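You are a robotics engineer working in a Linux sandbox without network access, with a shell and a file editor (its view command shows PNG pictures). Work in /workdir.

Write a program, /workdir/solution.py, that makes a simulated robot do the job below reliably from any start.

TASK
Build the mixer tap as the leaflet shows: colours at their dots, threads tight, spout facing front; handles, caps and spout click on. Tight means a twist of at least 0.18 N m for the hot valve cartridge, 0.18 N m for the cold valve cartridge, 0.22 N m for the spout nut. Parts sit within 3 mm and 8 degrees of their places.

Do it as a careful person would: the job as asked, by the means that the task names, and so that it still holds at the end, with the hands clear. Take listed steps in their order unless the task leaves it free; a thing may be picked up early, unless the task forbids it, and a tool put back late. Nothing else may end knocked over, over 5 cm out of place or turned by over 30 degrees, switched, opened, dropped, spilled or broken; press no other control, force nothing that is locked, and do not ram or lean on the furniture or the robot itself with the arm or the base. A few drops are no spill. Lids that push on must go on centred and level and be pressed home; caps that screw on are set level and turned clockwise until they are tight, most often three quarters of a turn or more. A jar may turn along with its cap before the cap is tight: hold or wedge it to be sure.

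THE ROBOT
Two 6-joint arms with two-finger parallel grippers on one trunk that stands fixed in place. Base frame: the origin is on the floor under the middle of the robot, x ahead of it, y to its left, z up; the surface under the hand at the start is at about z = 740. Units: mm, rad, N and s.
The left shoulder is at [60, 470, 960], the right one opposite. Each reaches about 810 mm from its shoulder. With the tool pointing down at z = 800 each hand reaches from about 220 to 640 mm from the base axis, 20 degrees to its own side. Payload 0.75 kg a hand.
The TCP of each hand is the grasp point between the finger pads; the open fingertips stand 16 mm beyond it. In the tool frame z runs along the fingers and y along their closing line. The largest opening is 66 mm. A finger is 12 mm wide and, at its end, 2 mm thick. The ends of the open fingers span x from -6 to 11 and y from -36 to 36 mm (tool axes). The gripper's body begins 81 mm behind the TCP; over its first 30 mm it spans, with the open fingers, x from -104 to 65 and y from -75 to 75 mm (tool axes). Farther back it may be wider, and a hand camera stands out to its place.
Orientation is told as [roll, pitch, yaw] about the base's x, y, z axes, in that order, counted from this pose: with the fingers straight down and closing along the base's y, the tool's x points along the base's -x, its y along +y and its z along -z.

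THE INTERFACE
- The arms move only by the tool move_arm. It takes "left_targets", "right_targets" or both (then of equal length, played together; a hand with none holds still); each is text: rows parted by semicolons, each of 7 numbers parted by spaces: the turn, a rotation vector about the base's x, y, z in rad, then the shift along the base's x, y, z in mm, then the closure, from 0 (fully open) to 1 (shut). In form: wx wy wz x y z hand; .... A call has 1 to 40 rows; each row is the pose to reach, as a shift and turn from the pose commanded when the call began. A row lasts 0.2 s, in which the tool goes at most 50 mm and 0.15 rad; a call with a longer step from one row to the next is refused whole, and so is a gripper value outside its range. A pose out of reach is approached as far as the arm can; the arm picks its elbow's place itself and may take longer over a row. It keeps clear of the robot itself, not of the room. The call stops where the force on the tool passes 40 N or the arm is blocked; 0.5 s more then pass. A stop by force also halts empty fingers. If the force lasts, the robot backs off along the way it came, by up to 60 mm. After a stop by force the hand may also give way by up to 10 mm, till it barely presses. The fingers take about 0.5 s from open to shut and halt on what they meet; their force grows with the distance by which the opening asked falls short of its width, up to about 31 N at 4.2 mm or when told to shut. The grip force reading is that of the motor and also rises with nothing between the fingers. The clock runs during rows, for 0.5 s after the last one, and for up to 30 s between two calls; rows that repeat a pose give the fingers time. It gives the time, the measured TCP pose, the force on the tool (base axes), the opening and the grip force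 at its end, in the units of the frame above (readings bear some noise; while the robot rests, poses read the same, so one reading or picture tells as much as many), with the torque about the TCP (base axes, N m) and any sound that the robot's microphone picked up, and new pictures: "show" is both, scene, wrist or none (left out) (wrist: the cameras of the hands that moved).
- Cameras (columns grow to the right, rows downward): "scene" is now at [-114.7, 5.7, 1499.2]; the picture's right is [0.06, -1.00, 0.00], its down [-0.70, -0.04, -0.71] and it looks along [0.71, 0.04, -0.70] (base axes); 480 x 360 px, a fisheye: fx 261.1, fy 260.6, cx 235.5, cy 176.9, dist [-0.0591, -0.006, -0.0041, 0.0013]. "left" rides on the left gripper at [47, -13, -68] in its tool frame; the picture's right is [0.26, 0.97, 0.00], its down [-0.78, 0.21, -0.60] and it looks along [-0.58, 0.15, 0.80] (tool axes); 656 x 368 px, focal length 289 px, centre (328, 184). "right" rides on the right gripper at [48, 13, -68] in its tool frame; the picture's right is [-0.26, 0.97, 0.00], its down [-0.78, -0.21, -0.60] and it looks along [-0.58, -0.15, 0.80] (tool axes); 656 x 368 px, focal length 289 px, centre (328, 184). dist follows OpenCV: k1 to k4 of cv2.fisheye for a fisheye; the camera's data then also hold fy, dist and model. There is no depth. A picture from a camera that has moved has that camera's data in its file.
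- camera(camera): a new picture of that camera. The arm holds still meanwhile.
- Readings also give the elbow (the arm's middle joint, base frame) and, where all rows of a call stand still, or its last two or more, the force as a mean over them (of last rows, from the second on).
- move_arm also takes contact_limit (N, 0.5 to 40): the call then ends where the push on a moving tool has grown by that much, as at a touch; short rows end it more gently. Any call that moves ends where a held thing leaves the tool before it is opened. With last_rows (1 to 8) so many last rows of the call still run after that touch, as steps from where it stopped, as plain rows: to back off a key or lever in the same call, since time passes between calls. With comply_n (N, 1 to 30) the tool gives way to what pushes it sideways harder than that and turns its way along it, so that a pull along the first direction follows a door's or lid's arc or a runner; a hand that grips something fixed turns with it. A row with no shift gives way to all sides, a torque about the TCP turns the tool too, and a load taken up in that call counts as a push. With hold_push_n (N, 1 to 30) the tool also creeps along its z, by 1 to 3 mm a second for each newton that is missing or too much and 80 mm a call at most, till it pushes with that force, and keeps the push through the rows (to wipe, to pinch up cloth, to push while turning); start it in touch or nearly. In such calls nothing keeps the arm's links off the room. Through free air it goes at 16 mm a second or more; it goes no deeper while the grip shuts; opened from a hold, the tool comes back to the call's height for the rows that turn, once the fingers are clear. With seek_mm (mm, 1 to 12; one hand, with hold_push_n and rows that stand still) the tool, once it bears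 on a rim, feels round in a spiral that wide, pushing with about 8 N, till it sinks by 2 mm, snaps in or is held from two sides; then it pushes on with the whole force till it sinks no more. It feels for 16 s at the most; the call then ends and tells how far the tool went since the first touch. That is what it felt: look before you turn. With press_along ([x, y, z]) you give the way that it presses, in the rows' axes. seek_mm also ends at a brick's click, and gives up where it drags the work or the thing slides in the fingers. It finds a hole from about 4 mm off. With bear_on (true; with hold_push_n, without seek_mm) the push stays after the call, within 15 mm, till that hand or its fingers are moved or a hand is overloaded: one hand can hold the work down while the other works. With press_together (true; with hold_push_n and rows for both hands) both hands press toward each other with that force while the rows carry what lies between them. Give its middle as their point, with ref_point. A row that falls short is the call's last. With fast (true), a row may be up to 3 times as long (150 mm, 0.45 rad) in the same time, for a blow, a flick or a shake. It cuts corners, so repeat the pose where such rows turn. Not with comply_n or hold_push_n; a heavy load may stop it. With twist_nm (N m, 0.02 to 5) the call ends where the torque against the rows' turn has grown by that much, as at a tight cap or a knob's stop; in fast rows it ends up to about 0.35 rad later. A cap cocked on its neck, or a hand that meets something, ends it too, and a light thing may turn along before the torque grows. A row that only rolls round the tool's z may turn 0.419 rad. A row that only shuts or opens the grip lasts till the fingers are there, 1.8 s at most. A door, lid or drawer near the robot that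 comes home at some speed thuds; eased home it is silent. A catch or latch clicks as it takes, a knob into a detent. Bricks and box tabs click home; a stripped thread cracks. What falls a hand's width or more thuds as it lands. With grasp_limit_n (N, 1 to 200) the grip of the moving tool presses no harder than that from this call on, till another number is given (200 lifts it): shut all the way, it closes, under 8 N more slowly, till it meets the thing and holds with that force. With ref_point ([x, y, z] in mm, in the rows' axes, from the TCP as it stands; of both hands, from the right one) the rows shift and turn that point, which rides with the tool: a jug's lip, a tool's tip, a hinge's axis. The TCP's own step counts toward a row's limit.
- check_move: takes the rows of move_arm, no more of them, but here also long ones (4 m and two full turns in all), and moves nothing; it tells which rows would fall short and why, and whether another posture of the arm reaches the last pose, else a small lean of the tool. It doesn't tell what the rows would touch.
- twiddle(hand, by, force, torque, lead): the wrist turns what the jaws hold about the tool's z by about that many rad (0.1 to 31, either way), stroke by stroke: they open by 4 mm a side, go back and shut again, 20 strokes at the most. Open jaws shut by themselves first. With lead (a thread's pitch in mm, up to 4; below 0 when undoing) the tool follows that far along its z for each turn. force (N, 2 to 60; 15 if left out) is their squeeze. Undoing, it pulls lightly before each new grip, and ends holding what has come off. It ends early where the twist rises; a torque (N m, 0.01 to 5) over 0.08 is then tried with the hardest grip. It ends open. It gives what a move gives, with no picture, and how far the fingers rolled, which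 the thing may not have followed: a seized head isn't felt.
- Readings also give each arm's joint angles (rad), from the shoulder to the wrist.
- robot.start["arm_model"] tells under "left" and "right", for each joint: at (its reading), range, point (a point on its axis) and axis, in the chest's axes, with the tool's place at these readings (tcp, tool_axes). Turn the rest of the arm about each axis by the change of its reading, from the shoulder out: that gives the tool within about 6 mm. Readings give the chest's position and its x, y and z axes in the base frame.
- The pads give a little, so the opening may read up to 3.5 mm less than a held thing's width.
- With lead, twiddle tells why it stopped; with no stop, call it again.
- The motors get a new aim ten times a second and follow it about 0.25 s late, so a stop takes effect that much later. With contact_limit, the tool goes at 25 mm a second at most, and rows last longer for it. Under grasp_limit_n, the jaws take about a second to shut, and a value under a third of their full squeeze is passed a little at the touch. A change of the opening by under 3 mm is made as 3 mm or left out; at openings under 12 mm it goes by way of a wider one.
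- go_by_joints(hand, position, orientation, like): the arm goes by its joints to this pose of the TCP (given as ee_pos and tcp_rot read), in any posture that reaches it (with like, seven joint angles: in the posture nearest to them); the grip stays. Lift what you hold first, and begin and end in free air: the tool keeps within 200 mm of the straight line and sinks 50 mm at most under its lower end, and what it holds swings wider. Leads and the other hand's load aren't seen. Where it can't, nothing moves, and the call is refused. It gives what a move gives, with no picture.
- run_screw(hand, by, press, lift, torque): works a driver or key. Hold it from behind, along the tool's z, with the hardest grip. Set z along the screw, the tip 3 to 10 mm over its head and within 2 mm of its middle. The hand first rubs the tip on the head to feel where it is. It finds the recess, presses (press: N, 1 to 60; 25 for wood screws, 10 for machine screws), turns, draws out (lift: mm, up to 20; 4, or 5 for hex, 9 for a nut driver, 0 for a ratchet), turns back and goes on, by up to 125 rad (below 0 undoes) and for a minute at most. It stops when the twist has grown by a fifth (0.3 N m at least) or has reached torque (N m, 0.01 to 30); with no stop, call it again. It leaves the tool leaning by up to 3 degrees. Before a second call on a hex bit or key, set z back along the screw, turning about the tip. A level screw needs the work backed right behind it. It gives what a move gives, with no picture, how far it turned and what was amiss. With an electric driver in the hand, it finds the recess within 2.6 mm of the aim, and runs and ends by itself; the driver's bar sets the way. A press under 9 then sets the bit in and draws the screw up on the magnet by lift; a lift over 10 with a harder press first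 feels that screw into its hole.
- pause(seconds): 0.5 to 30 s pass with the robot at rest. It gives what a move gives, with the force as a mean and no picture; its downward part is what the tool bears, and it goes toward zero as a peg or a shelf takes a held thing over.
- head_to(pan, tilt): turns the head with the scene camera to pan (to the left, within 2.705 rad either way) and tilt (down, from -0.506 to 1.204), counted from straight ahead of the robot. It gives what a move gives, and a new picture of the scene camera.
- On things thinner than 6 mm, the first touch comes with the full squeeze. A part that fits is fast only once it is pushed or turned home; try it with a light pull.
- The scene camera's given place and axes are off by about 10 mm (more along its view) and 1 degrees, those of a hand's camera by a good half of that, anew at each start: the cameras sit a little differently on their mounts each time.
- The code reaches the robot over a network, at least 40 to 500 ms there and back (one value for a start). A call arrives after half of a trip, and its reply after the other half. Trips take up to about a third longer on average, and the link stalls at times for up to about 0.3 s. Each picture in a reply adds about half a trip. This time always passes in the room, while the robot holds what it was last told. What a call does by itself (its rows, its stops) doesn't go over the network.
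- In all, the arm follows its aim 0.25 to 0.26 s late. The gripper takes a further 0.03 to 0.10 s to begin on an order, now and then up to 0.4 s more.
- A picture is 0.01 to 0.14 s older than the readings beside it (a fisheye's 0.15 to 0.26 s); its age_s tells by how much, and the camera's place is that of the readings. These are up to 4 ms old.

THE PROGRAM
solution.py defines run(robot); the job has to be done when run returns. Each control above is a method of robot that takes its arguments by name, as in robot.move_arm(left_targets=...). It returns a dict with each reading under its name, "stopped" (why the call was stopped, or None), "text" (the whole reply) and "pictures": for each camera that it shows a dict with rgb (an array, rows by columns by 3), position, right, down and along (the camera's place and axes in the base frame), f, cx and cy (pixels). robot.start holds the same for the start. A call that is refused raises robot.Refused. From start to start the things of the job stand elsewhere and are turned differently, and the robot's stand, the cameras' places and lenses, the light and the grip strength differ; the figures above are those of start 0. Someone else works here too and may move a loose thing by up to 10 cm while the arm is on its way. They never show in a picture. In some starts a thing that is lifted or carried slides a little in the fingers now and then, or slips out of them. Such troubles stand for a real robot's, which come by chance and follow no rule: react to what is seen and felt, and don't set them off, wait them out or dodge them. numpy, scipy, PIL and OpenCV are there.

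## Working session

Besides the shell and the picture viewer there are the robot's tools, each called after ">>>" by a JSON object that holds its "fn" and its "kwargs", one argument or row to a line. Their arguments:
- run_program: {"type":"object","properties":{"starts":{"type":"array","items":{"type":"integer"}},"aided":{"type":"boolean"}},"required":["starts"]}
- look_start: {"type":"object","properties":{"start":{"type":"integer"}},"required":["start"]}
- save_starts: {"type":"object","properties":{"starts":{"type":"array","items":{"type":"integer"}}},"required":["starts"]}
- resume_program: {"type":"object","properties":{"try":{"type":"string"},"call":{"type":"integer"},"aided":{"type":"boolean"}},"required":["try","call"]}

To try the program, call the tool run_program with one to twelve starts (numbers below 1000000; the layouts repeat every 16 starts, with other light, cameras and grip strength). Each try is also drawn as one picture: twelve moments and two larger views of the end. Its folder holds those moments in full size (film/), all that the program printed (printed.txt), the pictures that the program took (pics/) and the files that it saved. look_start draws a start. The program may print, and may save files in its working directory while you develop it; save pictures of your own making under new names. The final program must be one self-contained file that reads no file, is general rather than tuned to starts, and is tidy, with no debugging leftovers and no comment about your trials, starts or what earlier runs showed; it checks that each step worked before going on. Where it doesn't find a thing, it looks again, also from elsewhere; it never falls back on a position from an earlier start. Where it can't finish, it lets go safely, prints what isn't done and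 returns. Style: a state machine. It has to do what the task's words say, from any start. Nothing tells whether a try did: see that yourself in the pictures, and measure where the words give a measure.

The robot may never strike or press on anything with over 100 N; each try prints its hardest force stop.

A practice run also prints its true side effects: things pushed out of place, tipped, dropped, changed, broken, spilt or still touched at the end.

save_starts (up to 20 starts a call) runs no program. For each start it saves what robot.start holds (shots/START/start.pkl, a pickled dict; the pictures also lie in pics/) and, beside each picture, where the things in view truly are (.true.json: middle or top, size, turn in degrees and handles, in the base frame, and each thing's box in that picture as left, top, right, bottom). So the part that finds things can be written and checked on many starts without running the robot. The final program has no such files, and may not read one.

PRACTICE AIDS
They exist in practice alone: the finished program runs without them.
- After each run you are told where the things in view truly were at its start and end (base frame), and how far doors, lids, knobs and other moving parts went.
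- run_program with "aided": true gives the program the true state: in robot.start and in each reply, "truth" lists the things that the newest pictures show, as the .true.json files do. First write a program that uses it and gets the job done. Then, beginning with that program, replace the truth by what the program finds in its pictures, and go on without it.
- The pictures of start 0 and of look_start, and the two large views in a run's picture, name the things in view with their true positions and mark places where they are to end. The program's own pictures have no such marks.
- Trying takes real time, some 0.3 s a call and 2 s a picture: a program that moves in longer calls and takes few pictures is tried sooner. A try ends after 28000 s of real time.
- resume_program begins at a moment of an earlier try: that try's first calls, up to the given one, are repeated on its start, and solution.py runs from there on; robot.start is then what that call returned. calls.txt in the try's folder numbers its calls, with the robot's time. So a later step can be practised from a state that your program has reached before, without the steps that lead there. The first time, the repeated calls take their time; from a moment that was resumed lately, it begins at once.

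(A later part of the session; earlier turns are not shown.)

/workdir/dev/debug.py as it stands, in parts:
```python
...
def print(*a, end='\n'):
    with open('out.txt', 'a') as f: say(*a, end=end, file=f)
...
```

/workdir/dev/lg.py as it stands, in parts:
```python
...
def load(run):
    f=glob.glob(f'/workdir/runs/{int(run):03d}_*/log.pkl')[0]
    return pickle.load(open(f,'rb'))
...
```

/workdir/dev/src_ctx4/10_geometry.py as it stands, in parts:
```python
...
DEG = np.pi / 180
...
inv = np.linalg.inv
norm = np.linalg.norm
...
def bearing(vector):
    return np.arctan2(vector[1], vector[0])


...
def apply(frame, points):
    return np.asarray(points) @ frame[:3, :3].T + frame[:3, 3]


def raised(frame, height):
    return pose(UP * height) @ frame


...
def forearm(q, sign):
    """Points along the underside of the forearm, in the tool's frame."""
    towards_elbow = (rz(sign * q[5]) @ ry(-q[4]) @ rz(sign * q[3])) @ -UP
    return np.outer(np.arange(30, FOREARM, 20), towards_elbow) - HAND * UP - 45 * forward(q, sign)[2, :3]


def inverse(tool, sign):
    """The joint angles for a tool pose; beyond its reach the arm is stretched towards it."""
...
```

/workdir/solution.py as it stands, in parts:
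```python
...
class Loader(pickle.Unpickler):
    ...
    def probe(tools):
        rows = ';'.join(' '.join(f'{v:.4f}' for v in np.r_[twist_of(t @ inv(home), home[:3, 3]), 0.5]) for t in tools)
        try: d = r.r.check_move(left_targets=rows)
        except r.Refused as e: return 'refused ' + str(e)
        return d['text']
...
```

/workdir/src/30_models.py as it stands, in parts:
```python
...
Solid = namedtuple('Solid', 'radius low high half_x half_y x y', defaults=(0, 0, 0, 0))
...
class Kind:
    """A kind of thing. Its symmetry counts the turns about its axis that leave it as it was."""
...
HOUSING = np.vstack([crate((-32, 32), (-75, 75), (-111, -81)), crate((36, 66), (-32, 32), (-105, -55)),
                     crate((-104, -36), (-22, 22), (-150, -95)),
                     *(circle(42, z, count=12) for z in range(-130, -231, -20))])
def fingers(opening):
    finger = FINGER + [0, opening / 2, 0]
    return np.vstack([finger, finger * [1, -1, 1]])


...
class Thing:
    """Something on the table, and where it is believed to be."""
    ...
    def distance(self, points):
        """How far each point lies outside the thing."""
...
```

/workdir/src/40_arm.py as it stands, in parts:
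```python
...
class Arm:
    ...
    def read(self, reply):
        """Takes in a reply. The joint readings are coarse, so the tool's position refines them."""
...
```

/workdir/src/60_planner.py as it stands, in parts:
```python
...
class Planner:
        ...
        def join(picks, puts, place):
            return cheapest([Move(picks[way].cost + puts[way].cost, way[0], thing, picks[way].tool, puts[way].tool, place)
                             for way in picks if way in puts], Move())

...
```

```bash
cd /workdir; cat src/20_vision.py; cat dev/debug.py dev/main.py dev/build.sh; cat dev/core.py | head -80
```

```text
# ---------------------------------------------------------------- fitting outlines to pictures

TABLE_RGB = np.array([110.0, 128.0, 105.0])

# For each kind of surface, a mix of red, green and blue in which it outshines its surroundings.
LOOKS = {
    'dark': (-.33, -.34, -.33), 'light': (.4, 0, .4), 'white': (.1, .3, .4), 'grey': (-.1, -.3, -.4),
    'steel': (1.1, -1.4, .9), 'deck': (1.0, -1.1, .8), 'brass': (.6, .1, -.75), 'wood': (1.0, -.6, -.4),
    'red': (.8, -.6, -.1), 'blue': (-.5, -.3, .9), 'not red': (-.8, .6, .1), 'not blue': (.5, .3, -.9),
    'hole': (-.5, 0, -.5), 'chrome': (1.1, -1.4, .9), 'dot': (.4, 0, .4),
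}
EITHER_WAY = ('chrome', 'dot')
TINT = np.array([.8, -1.4, .6])

# A convex piece of a model. Later pieces hide earlier ones, and one of no weight only hides.
# The edges of a piece that is in doubt may run from light to dark either way.
Shape = namedtuple('Shape', 'points look weight doubt', defaults=(1.0, False))
Outline = namedtuple('Outline', 'points pixels normals looks weights doubts')
Match = namedtuple('Match', 'twist information share count')


class View:
    """A pinhole camera's picture, with its colours balanced."""

    def __init__(self, rgb, focal, centre):
        self.rgb, self.focal, self.centre = np.float32(rgb), focal, np.array(centre)
        self.height, self.width = self.rgb.shape[:2]
        self.hidden = np.zeros((self.height, self.width), bool)
        self.smooth = cv2.GaussianBlur(self.rgb, (0, 0), .7)

    def project(self, points):
        return points[..., :2] / np.maximum(points[..., 2:], 1.0) * self.focal + self.centre

    def shows(self, point):
        column, row = self.project(point).astype(int)
        return 0 < column < self.width and 0 < row < self.height and not self.hidden[row, column]

    def ray(self, pixel):
        direction = np.r_[(pixel - self.centre) / self.focal, 1.0]
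        return direction / norm(direction)

    def on_level(self, pixels, camera, z):
        """Where the rays through these pixels meet a level plane."""
        eye = inv(camera)
        rays = np.insert((pixels - self.centre) / self.focal, 2, 1, axis=-1) @ eye[:3, :3].T
        return eye[:3, 3] + rays * (z - eye[2, 3]) / np.minimum(rays[..., 2:], -1e-3)

    def hull(self, points):
        """The indices and pixels of the corners of a convex piece's silhouette."""
        ahead = np.flatnonzero(points[:, 2] > 8)
        if len(ahead) < 3:
            return [], []
        pixels = self.project(points[ahead])
        corners = cv2.convexHull(pixels.astype(np.float32), returnPoints=False).ravel()
        return ahead[corners], pixels[corners]

    def cover(self, shapes, frame, margin=0):
        mask = np.zeros((self.height, self.width), np.uint8)
        for shape in shapes:
            corners, pixels = self.hull(apply(frame, shape.points))
            if len(corners) > 2:
                paint(mask, pixels, 1)
        return morph(mask, cv2.MORPH_DILATE, 2 * margin + 1)


def camera_of(picture):
    """Takes the base frame to the axes of the camera that took the picture."""
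    axes = Rotation.from_matrix(np.c_[picture['right'], picture['down'], picture['along']]).as_matrix()
    return inv(pose(picture['position'], axes))


def plan_view(picture, scale=3.0):
    """The head camera's fisheye picture redrawn as by a camera that looks straight down, and that camera."""
    grid = np.dstack([*np.mgrid[930:150:-scale, 700:-700:-scale]])
    seen = apply(camera_of(picture), np.dstack([grid, np.full(grid.shape[:2], TABLE)]))
    off_axis = norm(seen[..., :2], axis=-1, keepdims=True) + 1e-9
    angle = np.arctan2(off_axis, seen[..., 2:])
    angle *= np.polyval([*picture['dist'][::-1], 1], angle ** 2)
    pixels = seen[..., :2] / off_axis * angle * [picture['f'], picture['fy']] + [picture['cx'], picture['cy']] - .5
    rgb, (x, y, z) = sample(picture['rgb'], pixels), picture['position']
    middle = (np.abs(grid - [500, 0]) < [200, 400]).all(2)
    view = View(rgb * table_gain(rgb[middle]), (z - TABLE) / scale, (grid[0, 0] - [x, y])[::-1] / scale)
    return view, inv(pose([x, y, z], np.array([[0, -1, 0], [-1, 0, 0], [0, 0, -1]])))


def hues(rgb):
    """Masks of the colours that things have, in a picture whose table has its usual colour."""
    red, green, blue = cv2.GaussianBlur(rgb, (0, 0), 1.0).transpose(2, 0, 1) + 4
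    light = (red + green + blue) / TABLE_RGB.sum()
    masks = {'red': (red > 1.65 * green) & (blue > .6 * green), 'blue': (blue > 1.25 * green) & (blue > 1.5 * red)}
    masks['wood'] = (red > 1.12 * green) & (blue < .8 * green) & ~masks['red']
    masks['pale'] = (red + blue > 1.84 * green) & (light > .55) & ~(masks['red'] | masks['blue'] | masks['wood'])
    masks['dark'] = (light < .42) & ~(masks['red'] | masks['blue'])
    masks['green'] = (green > 1.08 * red) & (green > 1.1 * blue) & (light > .5)
    return masks


def blobs(mask, least):
    """The connected patches of a mask with at least so many pixels, the largest first."""
    _, labels, stats, _ = cv2.connectedComponentsWithStats(mask.astype(np.uint8))
    areas = stats[:, cv2.CC_STAT_AREA]
    return [labels == label for label in np.argsort(-areas) if label and areas[label] >= least]


def pixels_of(mask):
    return np.argwhere(mask)[:, ::-1]


def morph(mask, operation, size):
    disc = cv2.getStructuringElement(cv2.MORPH_ELLIPSE, (size, size))
    return cv2.morphologyEx(mask.astype(np.uint8), operation, disc) > 0


def paint(image, pixels, value):
    cv2.fillConvexPoly(image, np.round(pixels * 8).astype(np.int32), value, cv2.LINE_8, 3)


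def sample(image, pixels):
    rows = pixels.reshape(len(pixels), -1, 2).astype(np.float32)
    values = cv2.remap(image, rows, None, cv2.INTER_LINEAR, borderMode=cv2.BORDER_REPLICATE)
    return values.reshape(pixels.shape[:-1] + image.shape[2:])


def table_gain(pixels):
    """The gains that give the table its usual colour, from pixels that mostly show it."""
    return TABLE_RGB / np.median(pixels.reshape(-1, 3), 0).clip(10)


def outline(view, shapes, frame, hidden):
    """Points along the visible edges of the shapes; frame takes them to the camera's axes."""
    labels = np.full((view.height, view.width), 255, np.uint8)
    found = []
    for label, shape in enumerate(shapes):
        seen = apply(frame, shape.points)
        corners, pixels = view.hull(seen)
        if len(corners) < 3:
            continue
        paint(labels, pixels, label)
        if not shape.weight:
            continue
        sides = np.roll(pixels, -1, 0) - pixels
        lengths = norm(sides, axis=1) + 1e-9
        ends = np.r_[0, np.cumsum(lengths)]
        gap = min(4.0, ends[-1] / 12)
        stations = np.arange(gap / 2, ends[-1], gap)
        side = np.searchsorted(ends, stations, 'right') - 1
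        part = (stations - ends[side]) / lengths[side]
        spots = pixels[side] + sides[side] * part[:, None]
        inside = ((spots > 4) & (spots < [view.width - 5, view.height - 5])).all(1)
        side, part = side[inside], part[inside, None]
        first, second = corners[side], np.roll(corners, -1)[side]
        part = part * seen[first, 2:] / (part * seen[first, 2:] + (1 - part) * seen[second, 2:])
        found.append((np.full(len(side), label), shape.points[first] * (1 - part) + shape.points[second] * part,
                      spots[inside], sides[side, ::-1] * [1, -1] / lengths[side, None]))
    if not found:
        return None
    label, points, pixels, normals = (np.concatenate(column) for column in zip(*found))

    def beside(image, distance):
        column, row = np.round(pixels + distance * normals).astype(int).T
        return image[row, column]

    looks = np.array([shape.look for shape in shapes] + [''] * (256 - len(shapes)))
    inner, outer = beside(labels, -1.5), beside(labels, 2)
    keep = (inner <= label) | (inner == 255) | (looks[inner] == looks[label])
    keep &= ((outer < label) | (outer == 255)) & (looks[outer] != looks[label]) & ~beside(hidden, 0)
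    if not keep.any():
        return None
    weights, doubts = np.array([(shape.weight, shape.doubt) for shape in shapes])[label[keep]].T
    return Outline(points[keep], pixels[keep], normals[keep], looks[label[keep]], weights, doubts > 0)


def find_edges(view, edge, reach):
    """How far along its normal each outline point finds an edge, and how sharp that is."""
    offsets = np.arange(-reach - 1.5, reach + 1.6, .5)
    across = np.array([-1.0, 0, 1])[:, None] * (edge.normals[:, ::-1] * [-1, 1])[:, None, None]
    pixels = edge.pixels[:, None, None] + offsets[:, None, None] * edge.normals[:, None, None] + across
    profiles = sample(view.smooth, pixels).mean(2)
    change, offsets = (profiles[:, :-4] - profiles[:, 4:]) / 2, offsets[2:-2]
    fall = np.einsum('nok,nk->no', change, np.array([LOOKS[look] for look in edge.looks]))
    either = edge.doubts | np.isin(edge.looks, EITHER_WAY)
    fall[either] = np.hypot(change[either].mean(2), change[either] @ TINT)
    peaks = np.zeros_like(fall)
    peaks[:, 1:-1] = fall[:, 1:-1] * ((fall[:, 1:-1] >= fall[:, :-2]) & (fall[:, 1:-1] > fall[:, 2:]))
    appeal = np.minimum(peaks, 12 + peaks / 4) * np.exp(-.5 * (offsets / (reach + .5)) ** 2)
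    rows, best = np.arange(len(fall)), appeal.argmax(1).clip(1, len(offsets) - 2)
    before, top, after = fall[rows, best - 1], fall[rows, best], fall[rows, best + 1]
    fine = ((before - after) / np.minimum(before - 2 * top + after, -1e-6)).clip(-2, 2)
    return offsets[best] + fine / 4, peaks[rows, best]


def fit(view, shapes, frame, pivot, covariance, reaches=(6, 4, 3, 2, 2), twist=np.zeros(6)):
    """The twist about the pivot that lays the shapes' edges on those in the picture."""
    prior = inv(covariance)
    for reach in reaches:
        edge = outline(view, shapes, frame @ displacement(twist, pivot), view.hidden)
        if edge is None:
            return Match(twist, prior, 0.0, 0)
        offsets, sharpness = find_edges(view, edge, reach)
        targets = edge.pixels + offsets[:, None] * edge.normals
        trust = edge.weights * np.clip((sharpness - 2) / 5, 0, 1)
        for slack in .4, .32, .25:
            points = apply(displacement(twist, pivot), edge.points)
            seen = apply(frame, points)
            misses = ((targets - view.project(seen)) * edge.normals).sum(1)
            outward = -(edge.normals * seen[:, :2]).sum(1) / seen[:, 2]
            pull = (np.c_[edge.normals, outward] * view.focal / seen[:, 2:]) @ frame[:3, :3]
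            jacobian = np.c_[np.cross(points - pivot - twist[3:], pull), pull]
            weighted = jacobian.T * trust / (1 + (misses / (slack * reach)) ** 2) ** 2 / .8 ** 2
            information = weighted @ jacobian + prior
            step = np.linalg.solve(information, weighted @ misses - prior @ twist)
            twist = np.r_[turn_of(turn_by(step[:3]) @ turn_by(twist[:3])), twist[3:] + step[3:]]
    good = (np.abs(misses) < 1.2) & (sharpness > 3)
    return Match(twist, information, np.average(good, weights=edge.weights), edge.weights[good].sum())


def uncertainty(match, frame, pivot, size):
    """The covariance of a thing's match. One picture tells little of its distance, or of a small thing's tilt."""
    ray = pivot - inv(frame)[:3, 3]
    ray = np.r_[0, 0, 0, ray / norm(ray)]
    return inv(match.information) + np.outer(ray, ray) + spread(min(1.5, 50 / size), .1)


def guesses(view, shapes, frame, pivot, reach, turns):
    """Twists that slide, turn and scale the outline onto the picture's edges, the best first."""
    edge = outline(view, shapes, frame, np.zeros_like(view.hidden))
    if edge is None:
        return []
    edge = Outline(*(column[::1 + len(column) // 220] for column in edge))
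    middle = apply(frame, pivot)
    steps = np.arange(-(reach // 2) * 2, reach + 1, 2)
    fields = {}
    for look in set(edge.looks):
        channel = cv2.GaussianBlur(view.rgb @ np.float32(LOOKS[look]), (0, 0), 1.6)
        field = np.dstack([cv2.Sobel(channel, -1, 1, 0), cv2.Sobel(channel, -1, 0, 1)]) / -8
        field[view.hidden] = field[[0, -1]] = field[:, [0, -1]] = 0
        fields[look] = field / (norm(field, axis=2, keepdims=True) + 3)
    trials = []
    for turn in turns:
        spin = rz(turn)[:2, :2]
        normals = edge.normals @ spin.T
        for scale in .95, 1.0, 1.05:
            pixels = view.project(middle) + scale * (edge.pixels - view.project(middle)) @ spin.T
            columns = (np.round(pixels[:, :1]).astype(int) + steps).clip(0, view.width - 1)
            rows = (np.round(pixels[:, 1:]).astype(int) + steps).clip(0, view.height - 1)
            score = 0
            for look, field in fields.items():
                chosen = edge.looks == look
                near = field[rows[chosen, :, None], columns[chosen, None, :]]
                agreement = np.maximum(np.einsum('nrck,nk->nrc', near, normals[chosen]), 0)
                score = score + np.tensordot(edge.weights[chosen], agreement ** 3, 1)
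            row, column = np.unravel_index(score.argmax(), score.shape)
            trials.append((score.max(), turn, scale, steps[column], steps[row]))
    twists, taken = [], []
    for _, turn, scale, *slide in sorted(trials, reverse=True):
        if all(norm(np.subtract(slide, other)) > 5 for other in taken):
            taken.append(slide)
            shift = view.ray(view.project(middle) + slide) * norm(middle) / scale - middle
            twists.append(np.r_[middle / norm(middle) * turn @ frame[:3, :3], shift @ frame[:3, :3]])
    return twists


def locate(view, shapes, frame, pivot, covariance, reach=0, turns=(0,), spins=(), enough=.85):
    """Like fit, but unless enough of the outline matches, it also searches that many pixels around and tries some spins."""
    def merit(match):
        return match.count * match.share * np.exp(-match.twist @ np.linalg.solve(covariance, match.twist) / 60)

    matches = [fit(view, shapes, frame, pivot, covariance)]
    if reach and (matches[0].share < enough or matches[0].count < 25):
        matches += [fit(view, shapes, frame, pivot, covariance, twist=guess)
                    for guess in guesses(view, shapes, frame, pivot, reach, turns)[:2]]
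        matches += [fit(view, shapes, frame, pivot, covariance, (14, 10, 8, 6, 4, 3, 2, 2), spin)
                    for spin in [np.zeros(6), *spins]]
    best = max(matches, key=merit)
    if best.share > enough:
        return best
    return max([best, *(fit(view, shapes, frame, pivot, covariance, twist=best.twist + spin) for spin in spins)], key=merit)


# ---- dev layer
import pickle, os, time, sys, base64, zlib
np.set_printoptions(precision=2, suppress=True, linewidth=200)
LOG = []; KEEP = True
say = print; OUT = []
def print(*a, end='\n'):
    with open('out.txt', 'a') as f: say(*a, end=end, file=f)
SHOTS = []; FITS = []
class Spy:
    def __init__(s, robot, n=0):
        s.__dict__.update(r=robot, start=robot.start, n=n, truth={}, Refused=robot.Refused)
    def __getattr__(s, name):
        if name.startswith('__'): raise AttributeError(name)
        def call(**kw):
            d = getattr(s.r, name)(**kw); s.n += 1
            LOG.append(dict(n=s.n, name=name, kw=kw, d={**d, 'text': d['text'][:300] if name != 'camera' else '', 'pictures': {c: {**p, 'rgb': cv2.imencode('.png', p['rgb'])[1] if KEEP else None} for c, p in (d.get('pictures') or {}).items()}}))
            for l in d['text'].split('\n'):
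                if l and not l.startswith(('left_', 'right_', 'chest', 'head pan', 'truth', 'clock', 'picture', 'taken', 'left joints', 'right joints', 'stops so far')): print(f'  [{s.n}] ~~', l[:300])
            if d.get('truth'): s.truth = d['truth']
            return d
        return call
    def __reduce__(s): return (int, (s.n,))
def overlay(view, shapes, frame, label, scale=2):
    im = cv2.resize((255 * (view.rgb.clip(0, 255) / 255) ** .8).astype(np.uint8), None, fx=scale, fy=scale, interpolation=cv2.INTER_CUBIC)
    e = outline(view, shapes, frame, view.hidden) if shapes else None
    if e is not None:
        off, g = find_edges(view, e, 2)
        for p, o, gg in zip(e.pixels, off, g):
            cv2.circle(im, tuple(np.round(((p + .5) * scale - .5) * 8).astype(int).tolist()), 8, (0, 255, 0) if abs(o) < 1.2 and gg > 3 else (255, 0, 255), -1, cv2.LINE_AA, 3)
    im = np.ascontiguousarray(im[::-1, ::-1]); cv2.putText(im, label, (4, 20), 0, .7, (255, 255, 0), 2)
    return im
SPY = [None]
def snap(view, shapes, frame, label):
    n = SPY[0].n if SPY[0] else 0; k = sum(s == n for s in SHOTS); SHOTS.append(n)
    cv2.imwrite(f'o{n:04d}_{k}.jpg', overlay(view, shapes, frame, f'{n} {label}')[..., ::-1], [1, 88])
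_locate = locate
QUIET = [0]
def locate(view, shapes, frame, pivot, covariance, *a, **k):
    m = _locate(view, shapes, frame, pivot, covariance, *a, **k)
    if QUIET[0]: return m
    fr = sys._getframe(1); fr = fr.f_back if fr.f_code.co_name == 'sight' else fr
    if fr.f_code.co_name in ('see_part', 'see_held', 'measure'):
        part = fr.f_locals['part']; arm = fr.f_locals['self'].arm
        FITS.append(dict(n=SPY[0].n, side=arm.side, gain=arm.gain, name=part.name, ctx=fr.f_code.co_name, share=m.share, hidden=zlib.compress(np.packbits(view.hidden).tobytes()), focal=view.focal, centre=view.centre,
                         prior=frame @ part.place, fit=frame @ displacement(m.twist, pivot) @ part.place, frame=frame, width=arm.width))
    txt = f'{m.share:.2f} {m.count:.0f} r{np.round(m.twist[:3] / DEG, 1)} t{np.round(m.twist[3:], 1)}'
    if VERBOSE: print(f'  [{SPY[0].n}] fit', sys._getframe(2 if sys._getframe(1).f_code.co_name == 'sight' else 1).f_code.co_name, txt)
    snap(view, shapes, frame @ displacement(m.twist, pivot), txt)
    return m
_discover = Bench.discover
def discover(self, view, camera, *a, **k):
    QUIET[0] = 1; before = list(self.things); t = time.process_time()
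    try: _discover(self, view, camera, *a, **k)
    finally: QUIET[0] = 0
    new = [t for t in self.things if t not in before]
    print(f'  [{SPY[0].n}] found', [(t.name, t.middle.round().tolist()) for t in new], round(time.process_time() - t, 1))
DISC = []
if 'core' not in __name__: Bench.discover = discover
VERBOSE = True
def dump():
    pickle.dump(LOG, open('log.pkl', 'wb')); pickle.dump(FITS, open('fits.pkl', 'wb'))
def save_state(state):
    pickle.dump(state, open(f'state{SPY[0].n:04d}.pkl', 'wb'))
def truth(name):
    return [(t['centre'], t['yaw'], t['tilt']) for t in SPY[0].truth if name in t['name']]
def register():
    import types
    m = types.ModuleType(__name__); m.__dict__.update(globals()); sys.modules[__name__] = m
class Loader(pickle.Unpickler):
    def find_class(s, m, n):
        return globals()[n] if n in globals() and not m.startswith(('numpy', 'builtins', 'scipy')) else super().find_class(m, n)
def load_state(run, n):
    job, state = Loader(open(f'/workdir/runs/{run}/state{n:04d}.pkl', 'rb')).load()
    return job, state
Kind.__reduce__ = lambda k: (kind_named, ([n for n in KINDS if KINDS[n] is k][0],))
def kind_named(n): return KINDS[n]
def run(robot):
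    register(); r = SPY[0] = Spy(robot); t = time.time()
    try: main(r)
    finally: dump(); say('real', round(time.time() - t), 'cpu', round(time.process_time()), 'calls', r.n)
def hl(T):
    z = T[:3, 2]; h = bearing(np.cross(T[:3, 1], UP)); return f'h{h / DEG:.0f} l{np.arcsin(z @ [np.cos(h), np.sin(h), 0]) / DEG:.0f}'
def clock(): return next((e['d']['clock'] for e in LOG[::-1] if 'clock' in e['d']), 0)
JOB = [None]; STOP = [None]; VERB = [0]
def wrap_state(name):
    f = getattr(Job, name)
    def g(self):
        JOB[0] = self
        if 'rescue' not in self.__dict__ and name in ('choose', 'fetch', 'carry', 'insert', 'screw', 'inspect', 'recover', 'survey'):
            for a in self.arms: a.reply = {k: v for k, v in a.reply.items() if k != 'pictures'}
            if not os.path.exists(f'state{SPY[0].n:04d}.pkl'): save_state((self, name))
        if STOP[0] and STOP[0](self, name): return State.FINISH if name != 'finish' else f(self)
        print(f'[{SPY[0].n}] t={clock():.0f} {name.upper()}', self.steps[0].name if self.steps else '')
        t = time.process_time(); r = f(self)
        if name == 'choose' and self.move and self.move.arm:
            m = self.move; print(f'    plan {m.arm.side} {m.cost:.1f} at {m.thing.middle.round()} pick {hl(m.pick)} put {hl(m.put)} to {m.target[:3, 3].round()} cpu {time.process_time() - t:.1f}')
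        if name == 'inspect' and SPY[0].truth: print('    truth', [(t['name'], t['centre'], t['tilt'], t['yaw']) for t in SPY[0].truth if self.move.thing.name.split()[-1] in t['name']])
        return r
    setattr(Job, name, g)
_measure = Job.measure
def measure(self, part):
    e = _measure(self, part); print('    measured', part.name, e if e is None else (np.round(e[:3] / DEG, 1), np.round(e[3:], 1))); return e
Job.measure = measure
for _s in State:
    if _s != State.END: wrap_state(_s.name.lower())
def wrap_arm(name):
    f = getattr(Arm, name)
    def g(self, *a, **k):
        r = f(self, *a, **k); job = JOB[0]; txt = ''
        if name == 'press': txt = str(r)
        if name in ('come', 'sink', 'settle'): txt = f'miss {self.miss(a[0], a[1]).round(1)} a{norm(turn_of(self.tool @ inv(a[0]))) / DEG:.1f}'
        if name == 'bear': txt = f'F{a[2]}'
        if job.held and job.move.target[2, 3] > TABLE + 30: P = inv(job.seat(0)) @ self.tool @ job.held.place; txt = (txt if name in ('bear', 'press') else '') + f' foot {P[:3, 3].round(1)} tilt {np.arccos(P[2, 2]) / DEG:.1f}'
        if sys._getframe(1).f_code.co_name == 'screw' and not VERB[0]:
            if name == 'come': print(f'\n  [{SPY[0].n}] stroke z{self.miss(a[0], a[1])[2]:.1f}', end=' ')
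            if name == 'bear': m = self.miss(a[0][-1], a[1]); print(f'{self.twist * 100:.0f}' + (f'(xy{norm(m[:2]):.1f})' if norm(m[:2]) > 1.5 else '') + (f'(z{m[2]:.1f})' if abs(m[2]) > 1.2 else ''), end=' ')
        elif name == 'close': print(f'  [{SPY[0].n}] close w', self.width)
        elif name != 'settle' or sys._getframe(1).f_code.co_name != 'come':
            print(f'  [{SPY[0].n}] {name}', txt, *(('lag', np.round((self.command - self.q) * 1e3).astype(int).tolist(), 'F', self.force.round().astype(int).tolist(), 'w', self.width) if VERB[0] else ()))
        return r
    setattr(Arm, name, g)
for _n in 'come', 'settle', 'sink', 'press', 'bear', 'close': wrap_arm(_n)
def main(r):
    if RESUME:
        job, state = load_state(*RESUME); job.robot = r; r.n = RESUME[1]
        for a in job.arms: a.robot = r
        state = State[state.upper()]
    else: job, state = Job(r), State.BEGIN
    try: job.run(state)
    finally: say('left', [s.name for s in job.steps], 'clock', round(clock()))
#!/bin/bash
# usage: build.sh extra files...
cd /workdir; cat src/[0-9]*.py "$@" > solution.py; python3 -m py_compile solution.py && wc -l solution.py
import glob,pickle,sys,os,json
exec(''.join(open(f).read() for f in sorted(glob.glob('/workdir/src/[0-9]*.py'))))
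exec(open('/workdir/dev/debug.py').read()); locate=_locate;Bench.discover=_discover; print=say
from scipy.spatial import cKDTree
def sheet(ims,cols=3,s=1.,out='/workdir/pics/m.png'):
    ims=[cv2.resize(np.ascontiguousarray(i),None,fx=s,fy=s,interpolation=cv2.INTER_AREA if s<1 else cv2.INTER_CUBIC) for i in ims]
    h=max(i.shape[0] for i in ims);w=max(i.shape[1] for i in ims);W=np.zeros((h*((len(ims)+cols-1)//cols),w*cols,3),np.uint8)
    for k,i in enumerate(ims): W[k//cols*h:k//cols*h+i.shape[0],k%cols*w:k%cols*w+i.shape[1]]=i if i.ndim==3 else i[...,None]
    cv2.imwrite(out,W[...,::-1])
def crop(view,shapes,cam,centre,half,scale=3,label=''):
    im=overlay(view,shapes,cam,'',scale); p=view.project(apply(cam,centre)); x,y=((np.array([view.width,view.height])-p)*scale).astype(int); H=half*scale
    im=np.pad(im,((H,H),(H,H),(0,0))); x=np.clip(x,0,im.shape[1]-2*H); y=np.clip(y,0,im.shape[0]-2*H); im=np.ascontiguousarray(im[y:y+2*H,x:x+2*H]); cv2.putText(im,label,(3,14),0,.5,(255,255,0),1); return im
def bundle(par,free,views,cams,scene,reaches,cam_sd=(.15,.7),sd={},pivot=None):
    """views: list of View; cams: list of frames; scene(par,i)->shapes"""
    par=dict(par);p0=dict(par);n=len(free);tw=np.zeros((len(views),6));piv=np.array(pivot,float)
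    for reach in reaches:
        N=n+6*len(views);Hs=np.zeros((N,N));g=np.zeros(N);stats=[]
        for i,v in enumerate(views):
            cam=cams[i]@displacement(tw[i],piv);S=scene(par,i);e=outline(v,S,cam,v.hidden)
            if e is None: continue
            off,sh=find_edges(v,e,reach);P=np.vstack([s.points for s in S]);idx=cKDTree(P).query(e.points)[1]
            seen=apply(cam,e.points);pull=(np.c_[e.normals,-(e.normals*seen[:,:2]).sum(1)/seen[:,2]]*v.focal/seen[:,2:])@cam[:3,:3]
            J=np.zeros((len(off),N))
            for k,f in enumerate(free): J[:,k]=((np.vstack([s.points for s in scene({**par,f:par[f]+.01},i)])-P)[idx]*pull).sum(1)/.01
            J[:,n+6*i:n+6*i+6]=np.c_[np.cross(e.points-piv,pull),pull]
            w=e.weights*np.clip((sh-2)/5,0,1)/(1+(off/(.4*reach))**2)**2/.64;Hs+=J.T*w@J;g+=J.T@(w*off);stats.append(np.average((abs(off)<1.2)&(sh>3),weights=e.weights))
        pr=np.r_[[1/sd.get(f,3)**2 for f in free],np.tile(np.r_[[1/(cam_sd[0]*DEG)**2]*3,[1/cam_sd[1]**2]*3],len(views))]
        x=np.r_[[(par[f]-p0[f])*(f in sd) for f in free],tw.ravel()];st=np.linalg.solve(Hs+np.diag(pr),g-pr*x)
        for k,f in enumerate(free): par[f]+=st[k]
        tw+=st[n:].reshape(-1,6)
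    C=np.sqrt(np.diag(inv(Hs+np.diag(pr))));print(' '.join(f'{f}={par[f]:.2f}({C[k]:.2f})' for k,f in enumerate(free)));print('share',np.array(stats));
    return par,[c@displacement(t,piv) for c,t in zip(cams,tw)]
def mkview(rgb,eye=None,width=66):
    v=View(rgb,FOCAL[0],[327.5,183.5])
    if eye is not None: v.hidden=v.cover(finger_shapes(width,60),eye,4)
    return v
FOCAL=[289.]
def states(run): return sorted(int(f[-8:-4]) for f in glob.glob(f'/workdir/runs/{run}/state*.pkl'))
_L={}
def log(run):
    if run not in _L: _L[run]={e['n']:e for e in pickle.load(open(f'/workdir/runs/{run}/log.pkl','rb'))}
    return _L[run]
def view_at(run,n,arm):
    L=log(run); m=max(k for k in L if k<n and 'left_width' in L[k]['d']); arm.read(L[m]['d'])
    class R:
        def camera(s,camera):
            p=dict(L[n]['d']['pictures'][camera]); p['rgb']=cv2.imdecode(p['rgb'],1); return dict(pictures={camera:p})
    arm.robot=R(); return arm.look()
def hl(T):
    z = T[:3, 2]; h = bearing(np.cross(T[:3, 1], UP)); return f'h{h / DEG:.0f} l{np.arcsin(z @ [np.cos(h), np.sin(h), 0]) / DEG:.0f}'
def samples(name,*files):
    S=[s for f in files for s in pickle.load(open(f'/workdir/dev/{f}.pkl','rb')) if name in s['name']]
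    for s in S:
        v=s['view']=View(s['rgb'],s['focal'],s['centre']); v.hidden=np.unpackbits(s['hidden']).reshape(v.height,v.width)>0
    return S
def bundle2(par,S,cams,scene,reaches,sd={},pivot=(0,0,10),fixed=()):
    par=dict(par);p0=dict(par);free=[f for f in par if f not in fixed];n=len(free);tw=np.zeros((len(S),6));piv=np.array(pivot,float)
    SD=dict(see_part=[.2,.2,8,2,2,.4],see_held=[1.5,1.5,8,1,1,1],inspect=[.3,.3,8,.5,.5,.4],measure=[.3,.3,8,.5,.5,.4])
    for reach in reaches:
        N=n+6*len(S);Hs=np.zeros((N,N));g=np.zeros(N);stats=[]
        for i,s in enumerate(S):
            v=s['view'];cam=cams[i]@displacement(tw[i],piv);sh_=scene(par,s,cam);e=outline(v,sh_,cam,v.hidden)
            if e is None: stats.append(0);continue
            off,sh=find_edges(v,e,reach);P=np.vstack([x.points for x in sh_]);idx=cKDTree(P).query(e.points)[1]
            seen=apply(cam,e.points);pull=(np.c_[e.normals,-(e.normals*seen[:,:2]).sum(1)/seen[:,2]]*v.focal/seen[:,2:])@cam[:3,:3]
            J=np.zeros((len(off),N))
            for k,f in enumerate(free): J[:,k]=((np.vstack([x.points for x in scene({**par,f:par[f]+.01},s,cam)])-P)[idx]*pull).sum(1)/.01
            J[:,n+6*i:n+6*i+6]=np.c_[np.cross(e.points-piv,pull),pull]
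            w=e.weights*np.clip((sh-2)/5,0,1)/(1+(off/(.4*reach))**2)**2/.64;Hs+=J.T*w@J;g+=J.T@(w*off);stats.append(np.average((abs(off)<1.2)&(sh>3),weights=e.weights))
        pr=np.r_[[1/sd.get(f,3)**2 for f in free],np.concatenate([1/(np.array(SD[s['ctx']])*[DEG,DEG,DEG,1,1,1])**2 for s in S])]
        x=np.r_[[(par[f]-p0[f])*(f in sd) for f in free],tw.ravel()];st=np.linalg.solve(Hs+np.diag(pr),g-pr*x)
        for k,f in enumerate(free): par[f]+=st[k]
        tw+=st[n:].reshape(-1,6)
    C=np.sqrt(np.diag(inv(Hs+np.diag(pr))));say(' '.join(f'{f}={par[f]:.2f}({C[k]:.2f})' for k,f in enumerate(free)));say('share',np.array(stats));
    return par,[c@displacement(t,piv) for c,t in zip(cams,tw)],tw
def zoom(s,shapes,cam,centre,mm,px=260,label=''):
    v=s['view']; half=int(mm*v.focal/apply(cam,centre)[2]); k=max(2,int(np.ceil(px/2/half)))
    return cv2.resize(crop(v,shapes,cam,centre,half,k,''),(px,px),interpolation=cv2.INTER_AREA)

def fits(name,*runs):
```

```bash
cd /workdir; cat > dev/t70.py <<'E'
import pickle,re,sys,glob
import numpy as np
exec(''.join(open(f).read() for f in sorted(glob.glob('/workdir/src/[0-9]*.py'))))
P=pickle.load(open('runs/043_start1/probe.pkl','rb'))
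print(len(P))
for i in (0,1,70,100):
    if i<len(P): print(P[i][1][:700]); print(np.round(P[i][0][-1],2))
E
python3 dev/t70.py
```

```text
420
left hand would fall short: row 22, 23, 24, 25, 26, 27, 28, 29, 30, 31, 32, 33, 34, 35 (row 22: the arm would meet the robot's body; short by 6.0 mm and 0.0 rad; no clear posture reaches the last pose from here)
[[ 9.700e-01  2.400e-01  0.000e+00  6.738e+01]
 [ 2.400e-01 -9.700e-01  0.000e+00  7.108e+01]
 [ 0.000e+00  0.000e+00 -1.000e+00  7.500e+02]
 [ 0.000e+00  0.000e+00  0.000e+00  1.000e+00]]
left hand would fall short: row 22, 23, 24, 25, 26, 27, 28, 29, 30, 31, 32, 33, 34, 35 (row 22: the arm would meet the robot's body; short by 6.0 mm and 0.0 rad; no clear posture reaches the last pose from here)
[[-8.9000e-01  4.5000e-01  0.0000e+00  1.1395e+02]
 [ 4.5000e-01  8.9000e-01  0.0000e+00  2.2322e+02]
 [ 0.0000e+00  0.0000e+00 -1.0000e+00  7.5000e+02]
 [ 0.0000e+00  0.0000e+00  0.0000e+00  1.0000e+00]]
left hand would fall short: row 24, 25, 26, 27, 28, 29, 30, 31, 32, 33, 34, 35 (row 24: the arm would meet the robot's body; short by 11.0 mm and 0.0 rad; no clear posture reaches the last pose from here)
[[ 4.5000e-01  7.8000e-01  4.3000e-01  1.8214e+02]
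 [ 5.7000e-01 -6.2000e-01  5.4000e-01  2.4167e+02]
 [ 6.9000e-01  0.0000e+00 -7.2000e-01  7.5000e+02]
 [ 0.0000e+00  0.0000e+00  0.0000e+00  1.0000e+00]]
left hand would fall short: row 30, 31, 32, 33, 34, 35 (row 30: the arm would meet the robot's body; short by 5.0 mm and 0.0 rad; no clear posture reaches the last pose from here; it does with the tool turned by [-0.052, 0.244, -0.07] rad about the base axes)
[[-5.5000e-01 -8.1000e-01 -2.0000e-01  2.1524e+02]
 [-7.6000e-01  5.9000e-01 -2.8000e-01  3.9704e+02]
 [ 3.5000e-01  0.0000e+00 -9.4000e-01  7.5000e+02]
 [ 0.0000e+00  0.0000e+00  0.0000e+00  1.0000e+00]]
```

```bash
cd /workdir; cat > dev/t70.py <<'E'
import pickle,re,sys,glob
import numpy as np
exec(''.join(open(f).read() for f in sorted(glob.glob('/workdir/src/[0-9]*.py'))))
np.set_printoptions(precision=0,suppress=True,linewidth=200)
P=pickle.load(open('runs/043_start1/probe.pkl','rb'))
from collections import Counter
R=[]
for i,(T,t) in enumerate(P):
    m=re.search(r'\(row (\d+): ([^;]*); short by ([\d.]+) mm',t)
    if not m: R.append((i,None,'ok',0,T[-1])); continue
    r=int(m[1]); R.append((i,r,m[2],float(m[3]),T[r-1]))
print(Counter(r[2] for r in R))
for r in sorted(R[:60],key=lambda r:r[4][0,3]):
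    print(r[0],r[1],r[2][-12:],r[3],r[4][:3,3],round(bearing(-r[4][:3,0])/DEG), round(r[4][2,3]+r[3]))
E
python3 dev/t70.py
```

```text
Counter({"the arm would meet the robot's body": 273, 'ok': 137, 'joint 6 at its end (1 is at the shoulder)': 10})
37 22 robot's body 6.0 [ 95. 247. 848.] 73 854
0 22 robot's body 6.0 [ 95.  71. 848.] -166 854
30 22 robot's body 6.0 [101.  -9. 848.] -148 854
7 22 robot's body 6.0 [104.  31. 848.] 28 854
23 22 robot's body 6.0 [113.  58. 848.] 58 854
38 22 robot's body 6.0 [119. 116. 848.] -37 854
42 22 robot's body 6.0 [119. 104. 848.] 60 854
25 22 robot's body 6.0 [123. 244. 848.] 9 854
45 22 robot's body 6.0 [128. 232. 848.] 20 854
58 22 robot's body 6.0 [129.  81. 848.] 67 854
46 22 robot's body 6.0 [132. -39. 848.] 26 854
16 22 robot's body 6.0 [140. 234. 848.] -30 854
1 22 robot's body 6.0 [142. 223. 848.] -27 854
6 22 robot's body 6.0 [148. -47. 848.] -120 854
44 7 he shoulder) 6.0 [149. -67. 960.] 132 966
22 22 robot's body 6.0 [150. 206. 848.] 170 854
40 7 he shoulder) 3.0 [154.  77. 960.] 125 963
35 22 robot's body 6.0 [158. -27. 848.] -147 854
24 22 robot's body 6.0 [159.  14. 848.] 141 854
36 22 robot's body 6.0 [164. 160. 848.] 30 854
52 22 robot's body 6.0 [165. -31. 848.] -35 854
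11 22 robot's body 6.0 [168. 222. 848.] 148 854
21 7 he shoulder) 3.0 [169.  93. 960.] 125 963
48 22 robot's body 6.0 [169. -20. 848.] -36 854
47 22 robot's body 6.0 [174. 248. 848.] -84 854
20 22 robot's body 6.0 [176. 161. 848.] 164 854
49 22 robot's body 6.0 [181. 118. 848.] -25 854
9 22 robot's body 6.0 [183. 199. 848.] 98 854
33 22 robot's body 6.0 [185. 154. 848.] -133 854
15 22 robot's body 6.0 [193.  81. 848.] 19 854
39 22 robot's body 6.0 [194. 166. 848.] -128 854
5 22 robot's body 6.0 [195. 100. 848.] -56 854
8 23 robot's body 6.0 [199. -21. 840.] 147 846
57 30 robot's body 9.0 [203. 248. 788.] 7 796
31 27 robot's body 3.0 [205.  98. 810.] -14 813
4 24 robot's body 9.0 [207. 284. 832.] -38 842
2 22 robot's body 5.0 [209. -10. 848.] 51 852
56 22 robot's body 6.0 [209. 220. 848.] 90 854
27 22 robot's body 6.0 [209.  25. 848.] -105 854
10 28 robot's body 8.0 [219.  50. 802.] 146 810
55 25 robot's body 4.0 [221.  47. 825.] -113 829
12 30 robot's body 11.0 [222. -43. 788.] -149 798
32 26 robot's body 7.0 [223. 100. 818.] -94 824
19 31 robot's body 10.0 [224.  -9. 780.] -151 790
18 28 robot's body 9.0 [228. 253. 802.] -122 812
51 27 robot's body 4.0 [228. 293. 810.] 89 814
41 31 robot's body 9.0 [230. 191. 780.] -142 789
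14 29 robot's body 8.0 [233.  55. 795.] -94 803
28 None ok 0 [233. 257. 750.] -147 750
13 None ok 0 [234. 161. 750.] 21 750
29 30 robot's body 6.0 [235. 184. 788.] 91 794
34 None ok 0 [236. 157. 750.] 163 750
26 None ok 0 [237. -30. 750.] 25 750
17 33 robot's body 10.0 [237. 271. 765.] -45 775
43 31 robot's body 8.0 [238. 105. 780.] -103 788
50 31 robot's body 9.0 [239.  29. 780.] -116 789
3 None ok 0 [239. 135. 750.] 165 750
53 31 robot's body 4.0 [241. 248. 780.] 74 784
54 33 robot's body 8.0 [241. 242. 765.] 116 773
59 32 robot's body 4.0 [241.  29. 772.] 59 776
```

```bash
cd /workdir; cat > dev/t70.py <<'E'
import pickle,re,sys,glob
import numpy as np
from scipy.optimize import least_squares
exec(''.join(open(f).read() for f in sorted(glob.glob('/workdir/src/[0-9]*.py'))))
np.set_printoptions(precision=0,suppress=True,linewidth=200)
P=pickle.load(open('runs/043_start1/probe.pkl','rb'))
B=[];OK=[]
for i,(T,t) in enumerate(P):
    m=re.search(r'\(row (\d+): ([^;]*); short by ([\d.]+) mm',t)
    if not m: OK.append((i,T[-1])); continue
    r=int(m[1])
    if 'body' in m[2] and r>8: B.append((i,raised(T[r-1],float(m[3]))))
    elif 'body' in m[2]: print('early',i,r,T[r-1][:3,3])
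def pts(T):
    q=inverse(T,1); return apply(T,np.vstack([HOUSING,forearm(q,1),fingers(66)]))
def sd(p,X,Z,Y=400):
    d=np.c_[p[:,0]-X,np.abs(p[:,1])-Y,p[:,2]-Z]
    return norm(d.clip(0),axis=1)+d.max(1).clip(max=0)
PB=[pts(T) for i,T in B]
for Y in (300,350,400,450,520,600):
    r=least_squares(lambda x:[sd(p,x[0],x[1],Y).min()-x[2] for p in PB],[190,830,5],loss='soft_l1',f_scale=4); print(Y,r.x,r.cost)
x=r.x
res=np.array([sd(p,x[0],x[1],600).min() for p in PB])
print(np.percentile(res,[0,5,25,50,75,95,100]))
for k in list(np.argsort(res)[:14])+list(np.argsort(res)[-25:]):
    i,T=B[k]; p=PB[k]; j=sd(p,x[0],x[1],600).argmin()
    print(i,round(res[k]),T[:3,3],'z',(T[:3,2]*100),'x',T[:3,0]*100,'pt',p[j],apply(inv(T),p[j]))
ok=np.array([sd(pts(T),x[0],x[1],600).min() for i,T in OK]); print(np.sort(ok)[:20])
E
python3 dev/t70.py
```

```text
300 [162. 815.  23.] 5854.622556758014
350 [184. 842.  -4.] 3633.010914150926
400 [186. 844.  -7.] 2524.7699211549593
450 [184. 843.  -6.] 1815.210759470258
520 [209. 867. -30.] 1546.6470213749765
600 [231. 890. -52.] 1560.622669464012
[-73. -60. -53. -52. -52. -45.  -9.]
97 -73 [260.  43. 759.] z [ 40.  21. -89.] x [-79. -41. -45.] pt [158.  26. 808.] [ 66.  32. -88.]
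295 -71 [248.  38. 794.] z [ 35. -19. -92.] x [-81.  44. -40.] pt [160.  49. 819.] [ 66. -32. -55.]
149 -70 [236. 238. 778.] z [ 18.   2. -98.] x [-98. -12. -18.] pt [160. 246. 820.] [ 66.  16. -55.]
281 -69 [247. 163. 773.] z [ 25.  19. -95.] x [-76. -56. -31.] pt [159. 139. 820.] [ 66.  32. -72.]
280 -67 [215. -34. 762.] z [  -9.    1. -100.] x [-99.  10.   9.] pt [152. -60. 823.] [ 66. -32. -55.]
127 -65 [229.  83. 812.] z [ 52.   9. -85.] x [-84. -15. -53.] pt [151.  37. 824.] [ 66. -32. -55.]
388 -62 [255.  39. 820.] z [ 49.  48. -73.] x [-52. -51. -68.] pt [163.  -5. 828.] [ 66.  32. -72.]
261 -62 [241. 154. 766.] z [   1.   -3. -100.] x [-18.  98.  -3.] pt [169. 167. 827.] [ 24. -69. -62.]
351 -62 [208. -68. 818.] z [ 55.   0. -84.] x [-84.  -0. -55.] pt [ 123. -101.  828.] [ 66. -32. -55.]
393 -61 [258.  42. 796.] z [ 41. -22. -89.] x [-78.  43. -46.] pt [169.  54. 814.] [ 66. -32. -55.]
125 -61 [270. 317. 757.] z [ 21.  47. -86.] x [-35. -78. -51.] pt [170. 278. 823.] [ 32.  75. -96.]
389 -61 [216.   5. 762.] z [ 17.  -1. -99.] x [98. -5. 17.] pt [170. -34. 826.] [-32.  41. -71.]
385 -61 [291. 284. 754.] z [ 58.  31. -75.] x [-66. -36. -66.] pt [170. 305. 817.] [  32.   75. -111.]
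294 -60 [268.  71. 780.] z [ 22.  56. -80.] x [29. 75. 60.] pt [171.  29. 825.] [-32. -75. -81.]
201 -47 [238. 266. 768.] z [ -5.  12. -99.] x [ 37. -92. -13.] pt [184. 207. 836.] [ 26.  72. -71.]
234 -47 [212. 123. 773.] z [-21.   9. -97.] x [ 90. -36. -23.] pt [184.  91. 840.] [-29.  40. -62.]
278 -47 [222. 272. 824.] z [  -2.   -3. -100.] x [45. 89. -3.] pt [184. 277. 842.] [-13. -36. -17.]
19 -47 [224.  -9. 790.] z [   0.    0. -100.] x [88. 48.  0.] pt [183.  13. 843.] [-26. -39. -53.]
315 -47 [218. -14. 810.] z [   4.    2. -100.] x [87. 49.  5.] pt [184.  10. 836.] [-16. -37. -26.]
240 -46 [218. -32. 796.] z [-12.  -7. -99.] x [ 86.  49. -14.] pt [185.  -7. 842.] [-22. -39. -44.]
105 -46 [239. 141. 794.] z [   1.   -5. -100.] x [ 25. -97.   5.] pt [185. 109. 839.] [ 21.  61. -44.]
55 -46 [221.  47. 829.] z [   0.    0. -100.] x [40. 92.  0.] pt [185.  52. 837.] [-10. -35.  -8.]
10 -46 [219.  50. 810.] z [   0.    0. -100.] x [ 83. -56.   0.] pt [185.  29. 836.] [-16.  37. -26.]
118 -45 [242. 286. 766.] z [   2.    4. -100.] x [42. 91.  5.] pt [186. 336. 838.] [ 26. -72. -71.]
409 -45 [219. 184. 815.] z [-18. -19. -96.] x [ 66.  70. -26.] pt [186. 203. 844.] [-16. -37. -26.]
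41 -45 [230. 191. 789.] z [   0.    0. -100.] x [79. 61.  0.] pt [186. 207. 842.] [-26. -39. -53.]
183 -44 [235. 126. 819.] z [  5.  60. -80.] x [ 6. 80. 60.] pt [187. 131. 842.] [ 15. -49. -17.]
264 -44 [230. 111. 773.] z [-17. -30. -94.] x [ 47.  81. -34.] pt [187. 186. 844.] [ 16. -75. -81.]
322 -44 [219. 193. 810.] z [-22. -25. -94.] x [ 62.  71. -34.] pt [187. 213. 839.] [-16. -37. -26.]
54 -43 [241. 242. 773.] z [   0.    0. -100.] x [ 44. -90.   0.] pt [187. 187. 844.] [ 26.  72. -71.]
18 -43 [228. 253. 812.] z [   0.    0. -100.] x [53. 85.  0.] pt [185. 256. 846.] [-19. -38. -35.]
245 -43 [240. 372. 817.] z [ 21.  43. -88.] x [38. 79. 48.] pt [188. 351. 845.] [-22. -39. -44.]
342 -42 [237. 430. 822.] z [  7.  61. -79.] x [10. 79. 61.] pt [189. 437. 844.] [ 15. -49. -17.]
62 -41 [243. 368. 815.] z [ 13.  61. -79.] x [16. 77. 62.] pt [190. 218. 847.] [-104.  -22. -122.]
50 -41 [239.  29. 789.] z [   0.    0. -100.] x [44. 90.  0.] pt [190.  77. 842.] [ 22. -65. -53.]
272 -38 [231. 470. 806.] z [-11. -18. -98.] x [ 51.  84. -21.] pt [193. 479. 845.] [-19. -38. -35.]
404 -29 [198. 402. 876.] z [ 12.  36. -92.] x [30. 87. 38.] pt [169. 417. 861.] [ -2. -33.  16.]
165 -28 [256. 441. 776.] z [  -7.   -3. -100.] x [92. 38. -7.] pt [203. 500. 860.] [-32. -75. -81.]
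276 -9 [170. 371. 895.] z [ 37.  39. -84.] x [58. 61. 54.] pt [199. 354. 881.] [-2. 33. 16.]
[-70. -68. -65. -64. -64. -62. -61. -61. -59. -59. -59. -57. -56. -56. -56. -56. -55. -55. -55. -55.]
```

```bash
cd /workdir; cat >> dev/t70.py <<'E'
print('----')
def gap(T,R=135,H=1000):
    p=apply(T,np.vstack([HOUSING,fingers(66)]))
    th=Thing('seal',np.eye(4)); th.kind=Kind(None,[],[Solid(0,0,843,185,560),Solid(R,0,H,x=60,y=470)])
    return th.distance(p).min()
for R,H in ((90,1000),(110,1000),(125,1000),(125,900),(135,1000)):
    b=np.array([gap(T,R,H) for i,T in B]); o=np.array([gap(T,R,H) for i,T in OK])
    print(R,H,np.sort(b)[-8:],np.percentile(b,[5,50]),np.sort(o)[:10],(o<10).sum())
for i,T in OK:
    if T[1,3]>330: print(i,T[:3,3],round(gap(T,90)),round(gap(T,135)))
E
python3 dev/t70.py | sed -n '/----/,$p'; cat dev/ed.py; cat dev/plan.py
```

```text
----
90 1000 [ 3.  3.  3.  4.  5.  6.  8. 18.] [-14.  -6.] [-24. -22. -19. -18. -18. -16. -15. -15. -13. -13.] 59
110 1000 [2. 2. 3. 3. 3. 4. 5. 6.] [-15.  -6.] [-24. -22. -19. -18. -18. -16. -15. -15. -13. -13.] 59
125 1000 [2. 2. 2. 3. 3. 3. 5. 6.] [-16.  -6.] [-24. -22. -19. -18. -18. -16. -15. -15. -13. -13.] 60
125 900 [2. 2. 2. 3. 3. 3. 5. 6.] [-15.  -6.] [-24. -22. -19. -18. -18. -16. -15. -15. -13. -13.] 60
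135 1000 [2. 2. 2. 2. 3. 3. 5. 6.] [-21.  -6.] [-24. -22. -19. -18. -18. -16. -15. -15. -15. -13.] 60
69 [212. 353. 750.] -5 -5
77 [239. 424. 750.] -10 -10
109 [279. 394. 750.] 38 30
126 [197. 391. 750.] -8 -9
137 [263. 446. 750.] 27 20
139 [258. 444. 750.] -2 -12
141 [263. 368. 750.] 13 13
143 [246. 396. 750.] -8 -8
154 [316. 440. 750.] 45 34
159 [302. 337. 750.] 17 17
164 [313. 426. 750.] 38 28
212 [246. 472. 750.] -9 -15
213 [246. 419. 750.] -8 -13
214 [280. 458. 750.] 39 39
215 [219. 332. 750.] 9 9
253 [265. 459. 750.] 19 13
317 [272. 467. 750.] 27 24
325 [259. 384. 750.] -5 -5
327 [319. 372. 750.] 37 37
334 [250. 428. 750.] -2 -2
335 [216. 337. 750.] 6 6
359 [266. 440. 750.] 13 -10
382 [278. 430. 750.] 38 30
392 [296. 375. 750.] 48 48
394 [270. 346. 750.] 22 22
401 [252. 415. 750.] 25 25
406 [322. 421. 750.] 25 22
def sub(f,a,b):
    f=f if '/' in f else __import__('glob').glob(f'/workdir/src/{f}*')[0]
    s=open(f).read(); assert s.count(a)==1,(f,s.count(a),a); open(f,'w').write(s.replace(a,b))
def put(f,start,end,new):
    """replace from the text `start` up to (not including) `end`"""
    f=f if '/' in f else __import__('glob').glob(f'/workdir/src/{f}*')[0]
    s=open(f).read(); assert s.count(start)==1,(f,s.count(start),start); i=s.index(start); j=s.index(end,i+1) if end else len(s)
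    open(f,'w').write(s[:i]+new+s[j:])
exec(open('/workdir/dev/core.py').read())
RUNS={0:'036_start0',1:'035_start1',2:'037_start2',3:'037_start3',4:'035_start4',6:'036_start6',7:'036_start7',13:'036_start13',**{k:f'038_start{k}' for k in (5,8,9,10,11,12,14,15)}}
def world(k):
    run=RUNS[k]
    for s in states(run):
        job,st=load_state(run,s)
        if st in('choose','fetch'): break
    job.start_step(); job.origin=None; [setattr(t,'handy',False) for t in job.bench.things]; return job
def simulate(job,out):
    while job.steps:
        t0=time.time()
        if not [t for t in job.bench.loose() if t.name==job.step.name]: out.append(f'{job.step.name}:MISSING'); job.steps.pop(0); continue
        things=list(job.bench.things)
        try: job.choose()
        except Setback as e:
            job.bench.things=things; p=[t for t in job.bench.loose() if t.name==job.step.name][0]; out.append(f'{job.step.name}:FAIL{p.middle[:2].round()}'); p.place=job.seat(job.step.home); p.fitted=True; job.steps.pop(0); continue
        m=job.move; relay=m.target[2,3]<770; short=''.join(w[:3] for w in m.thing.name.split())
        if VERBOSE: print(f'{m.thing.name:15s} {m.arm.side:5s} {m.cost:5.1f} at {m.thing.middle[:2].round()} pick {hl(m.pick)} r{m.pick[2,1]:.2f} put {hl(m.put)}', ('RELAY',m.target[:2,3].round()) if relay else '', round(time.time()-t0,1))
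        if m.cost>4.5 or relay: out.append(f"{short}:{m.cost:.0f}{'R'*int(relay)}{'!'*(m.thing.name!=job.step.name)}"+(f'({time.time()-t0:.0f}s)' if time.time()-t0>8 else ''))
        m.thing.place=m.target
        if relay: continue
        if m.thing.name in SCREWED and STROKES:
            k=job.planner(m.thing).stroke(m.thing)
            if k.cost>6: out.append(f'stroke {short}:{k.cost:.0f}x{len(k.turns)}')
        m.thing.place=job.seat(job.step.home); m.thing.fitted=True; job.steps.pop(0)
STROKES=True
if __name__=='__main__':
    VERBOSE='-v' in sys.argv
    for k in [int(a) for a in sys.argv[1:] if a.isdigit()]:
        out=[]; t=time.time(); simulate(world(k),out); print(k,' '.join(out),f'{time.time()-t:.0f}s',flush=True)
```

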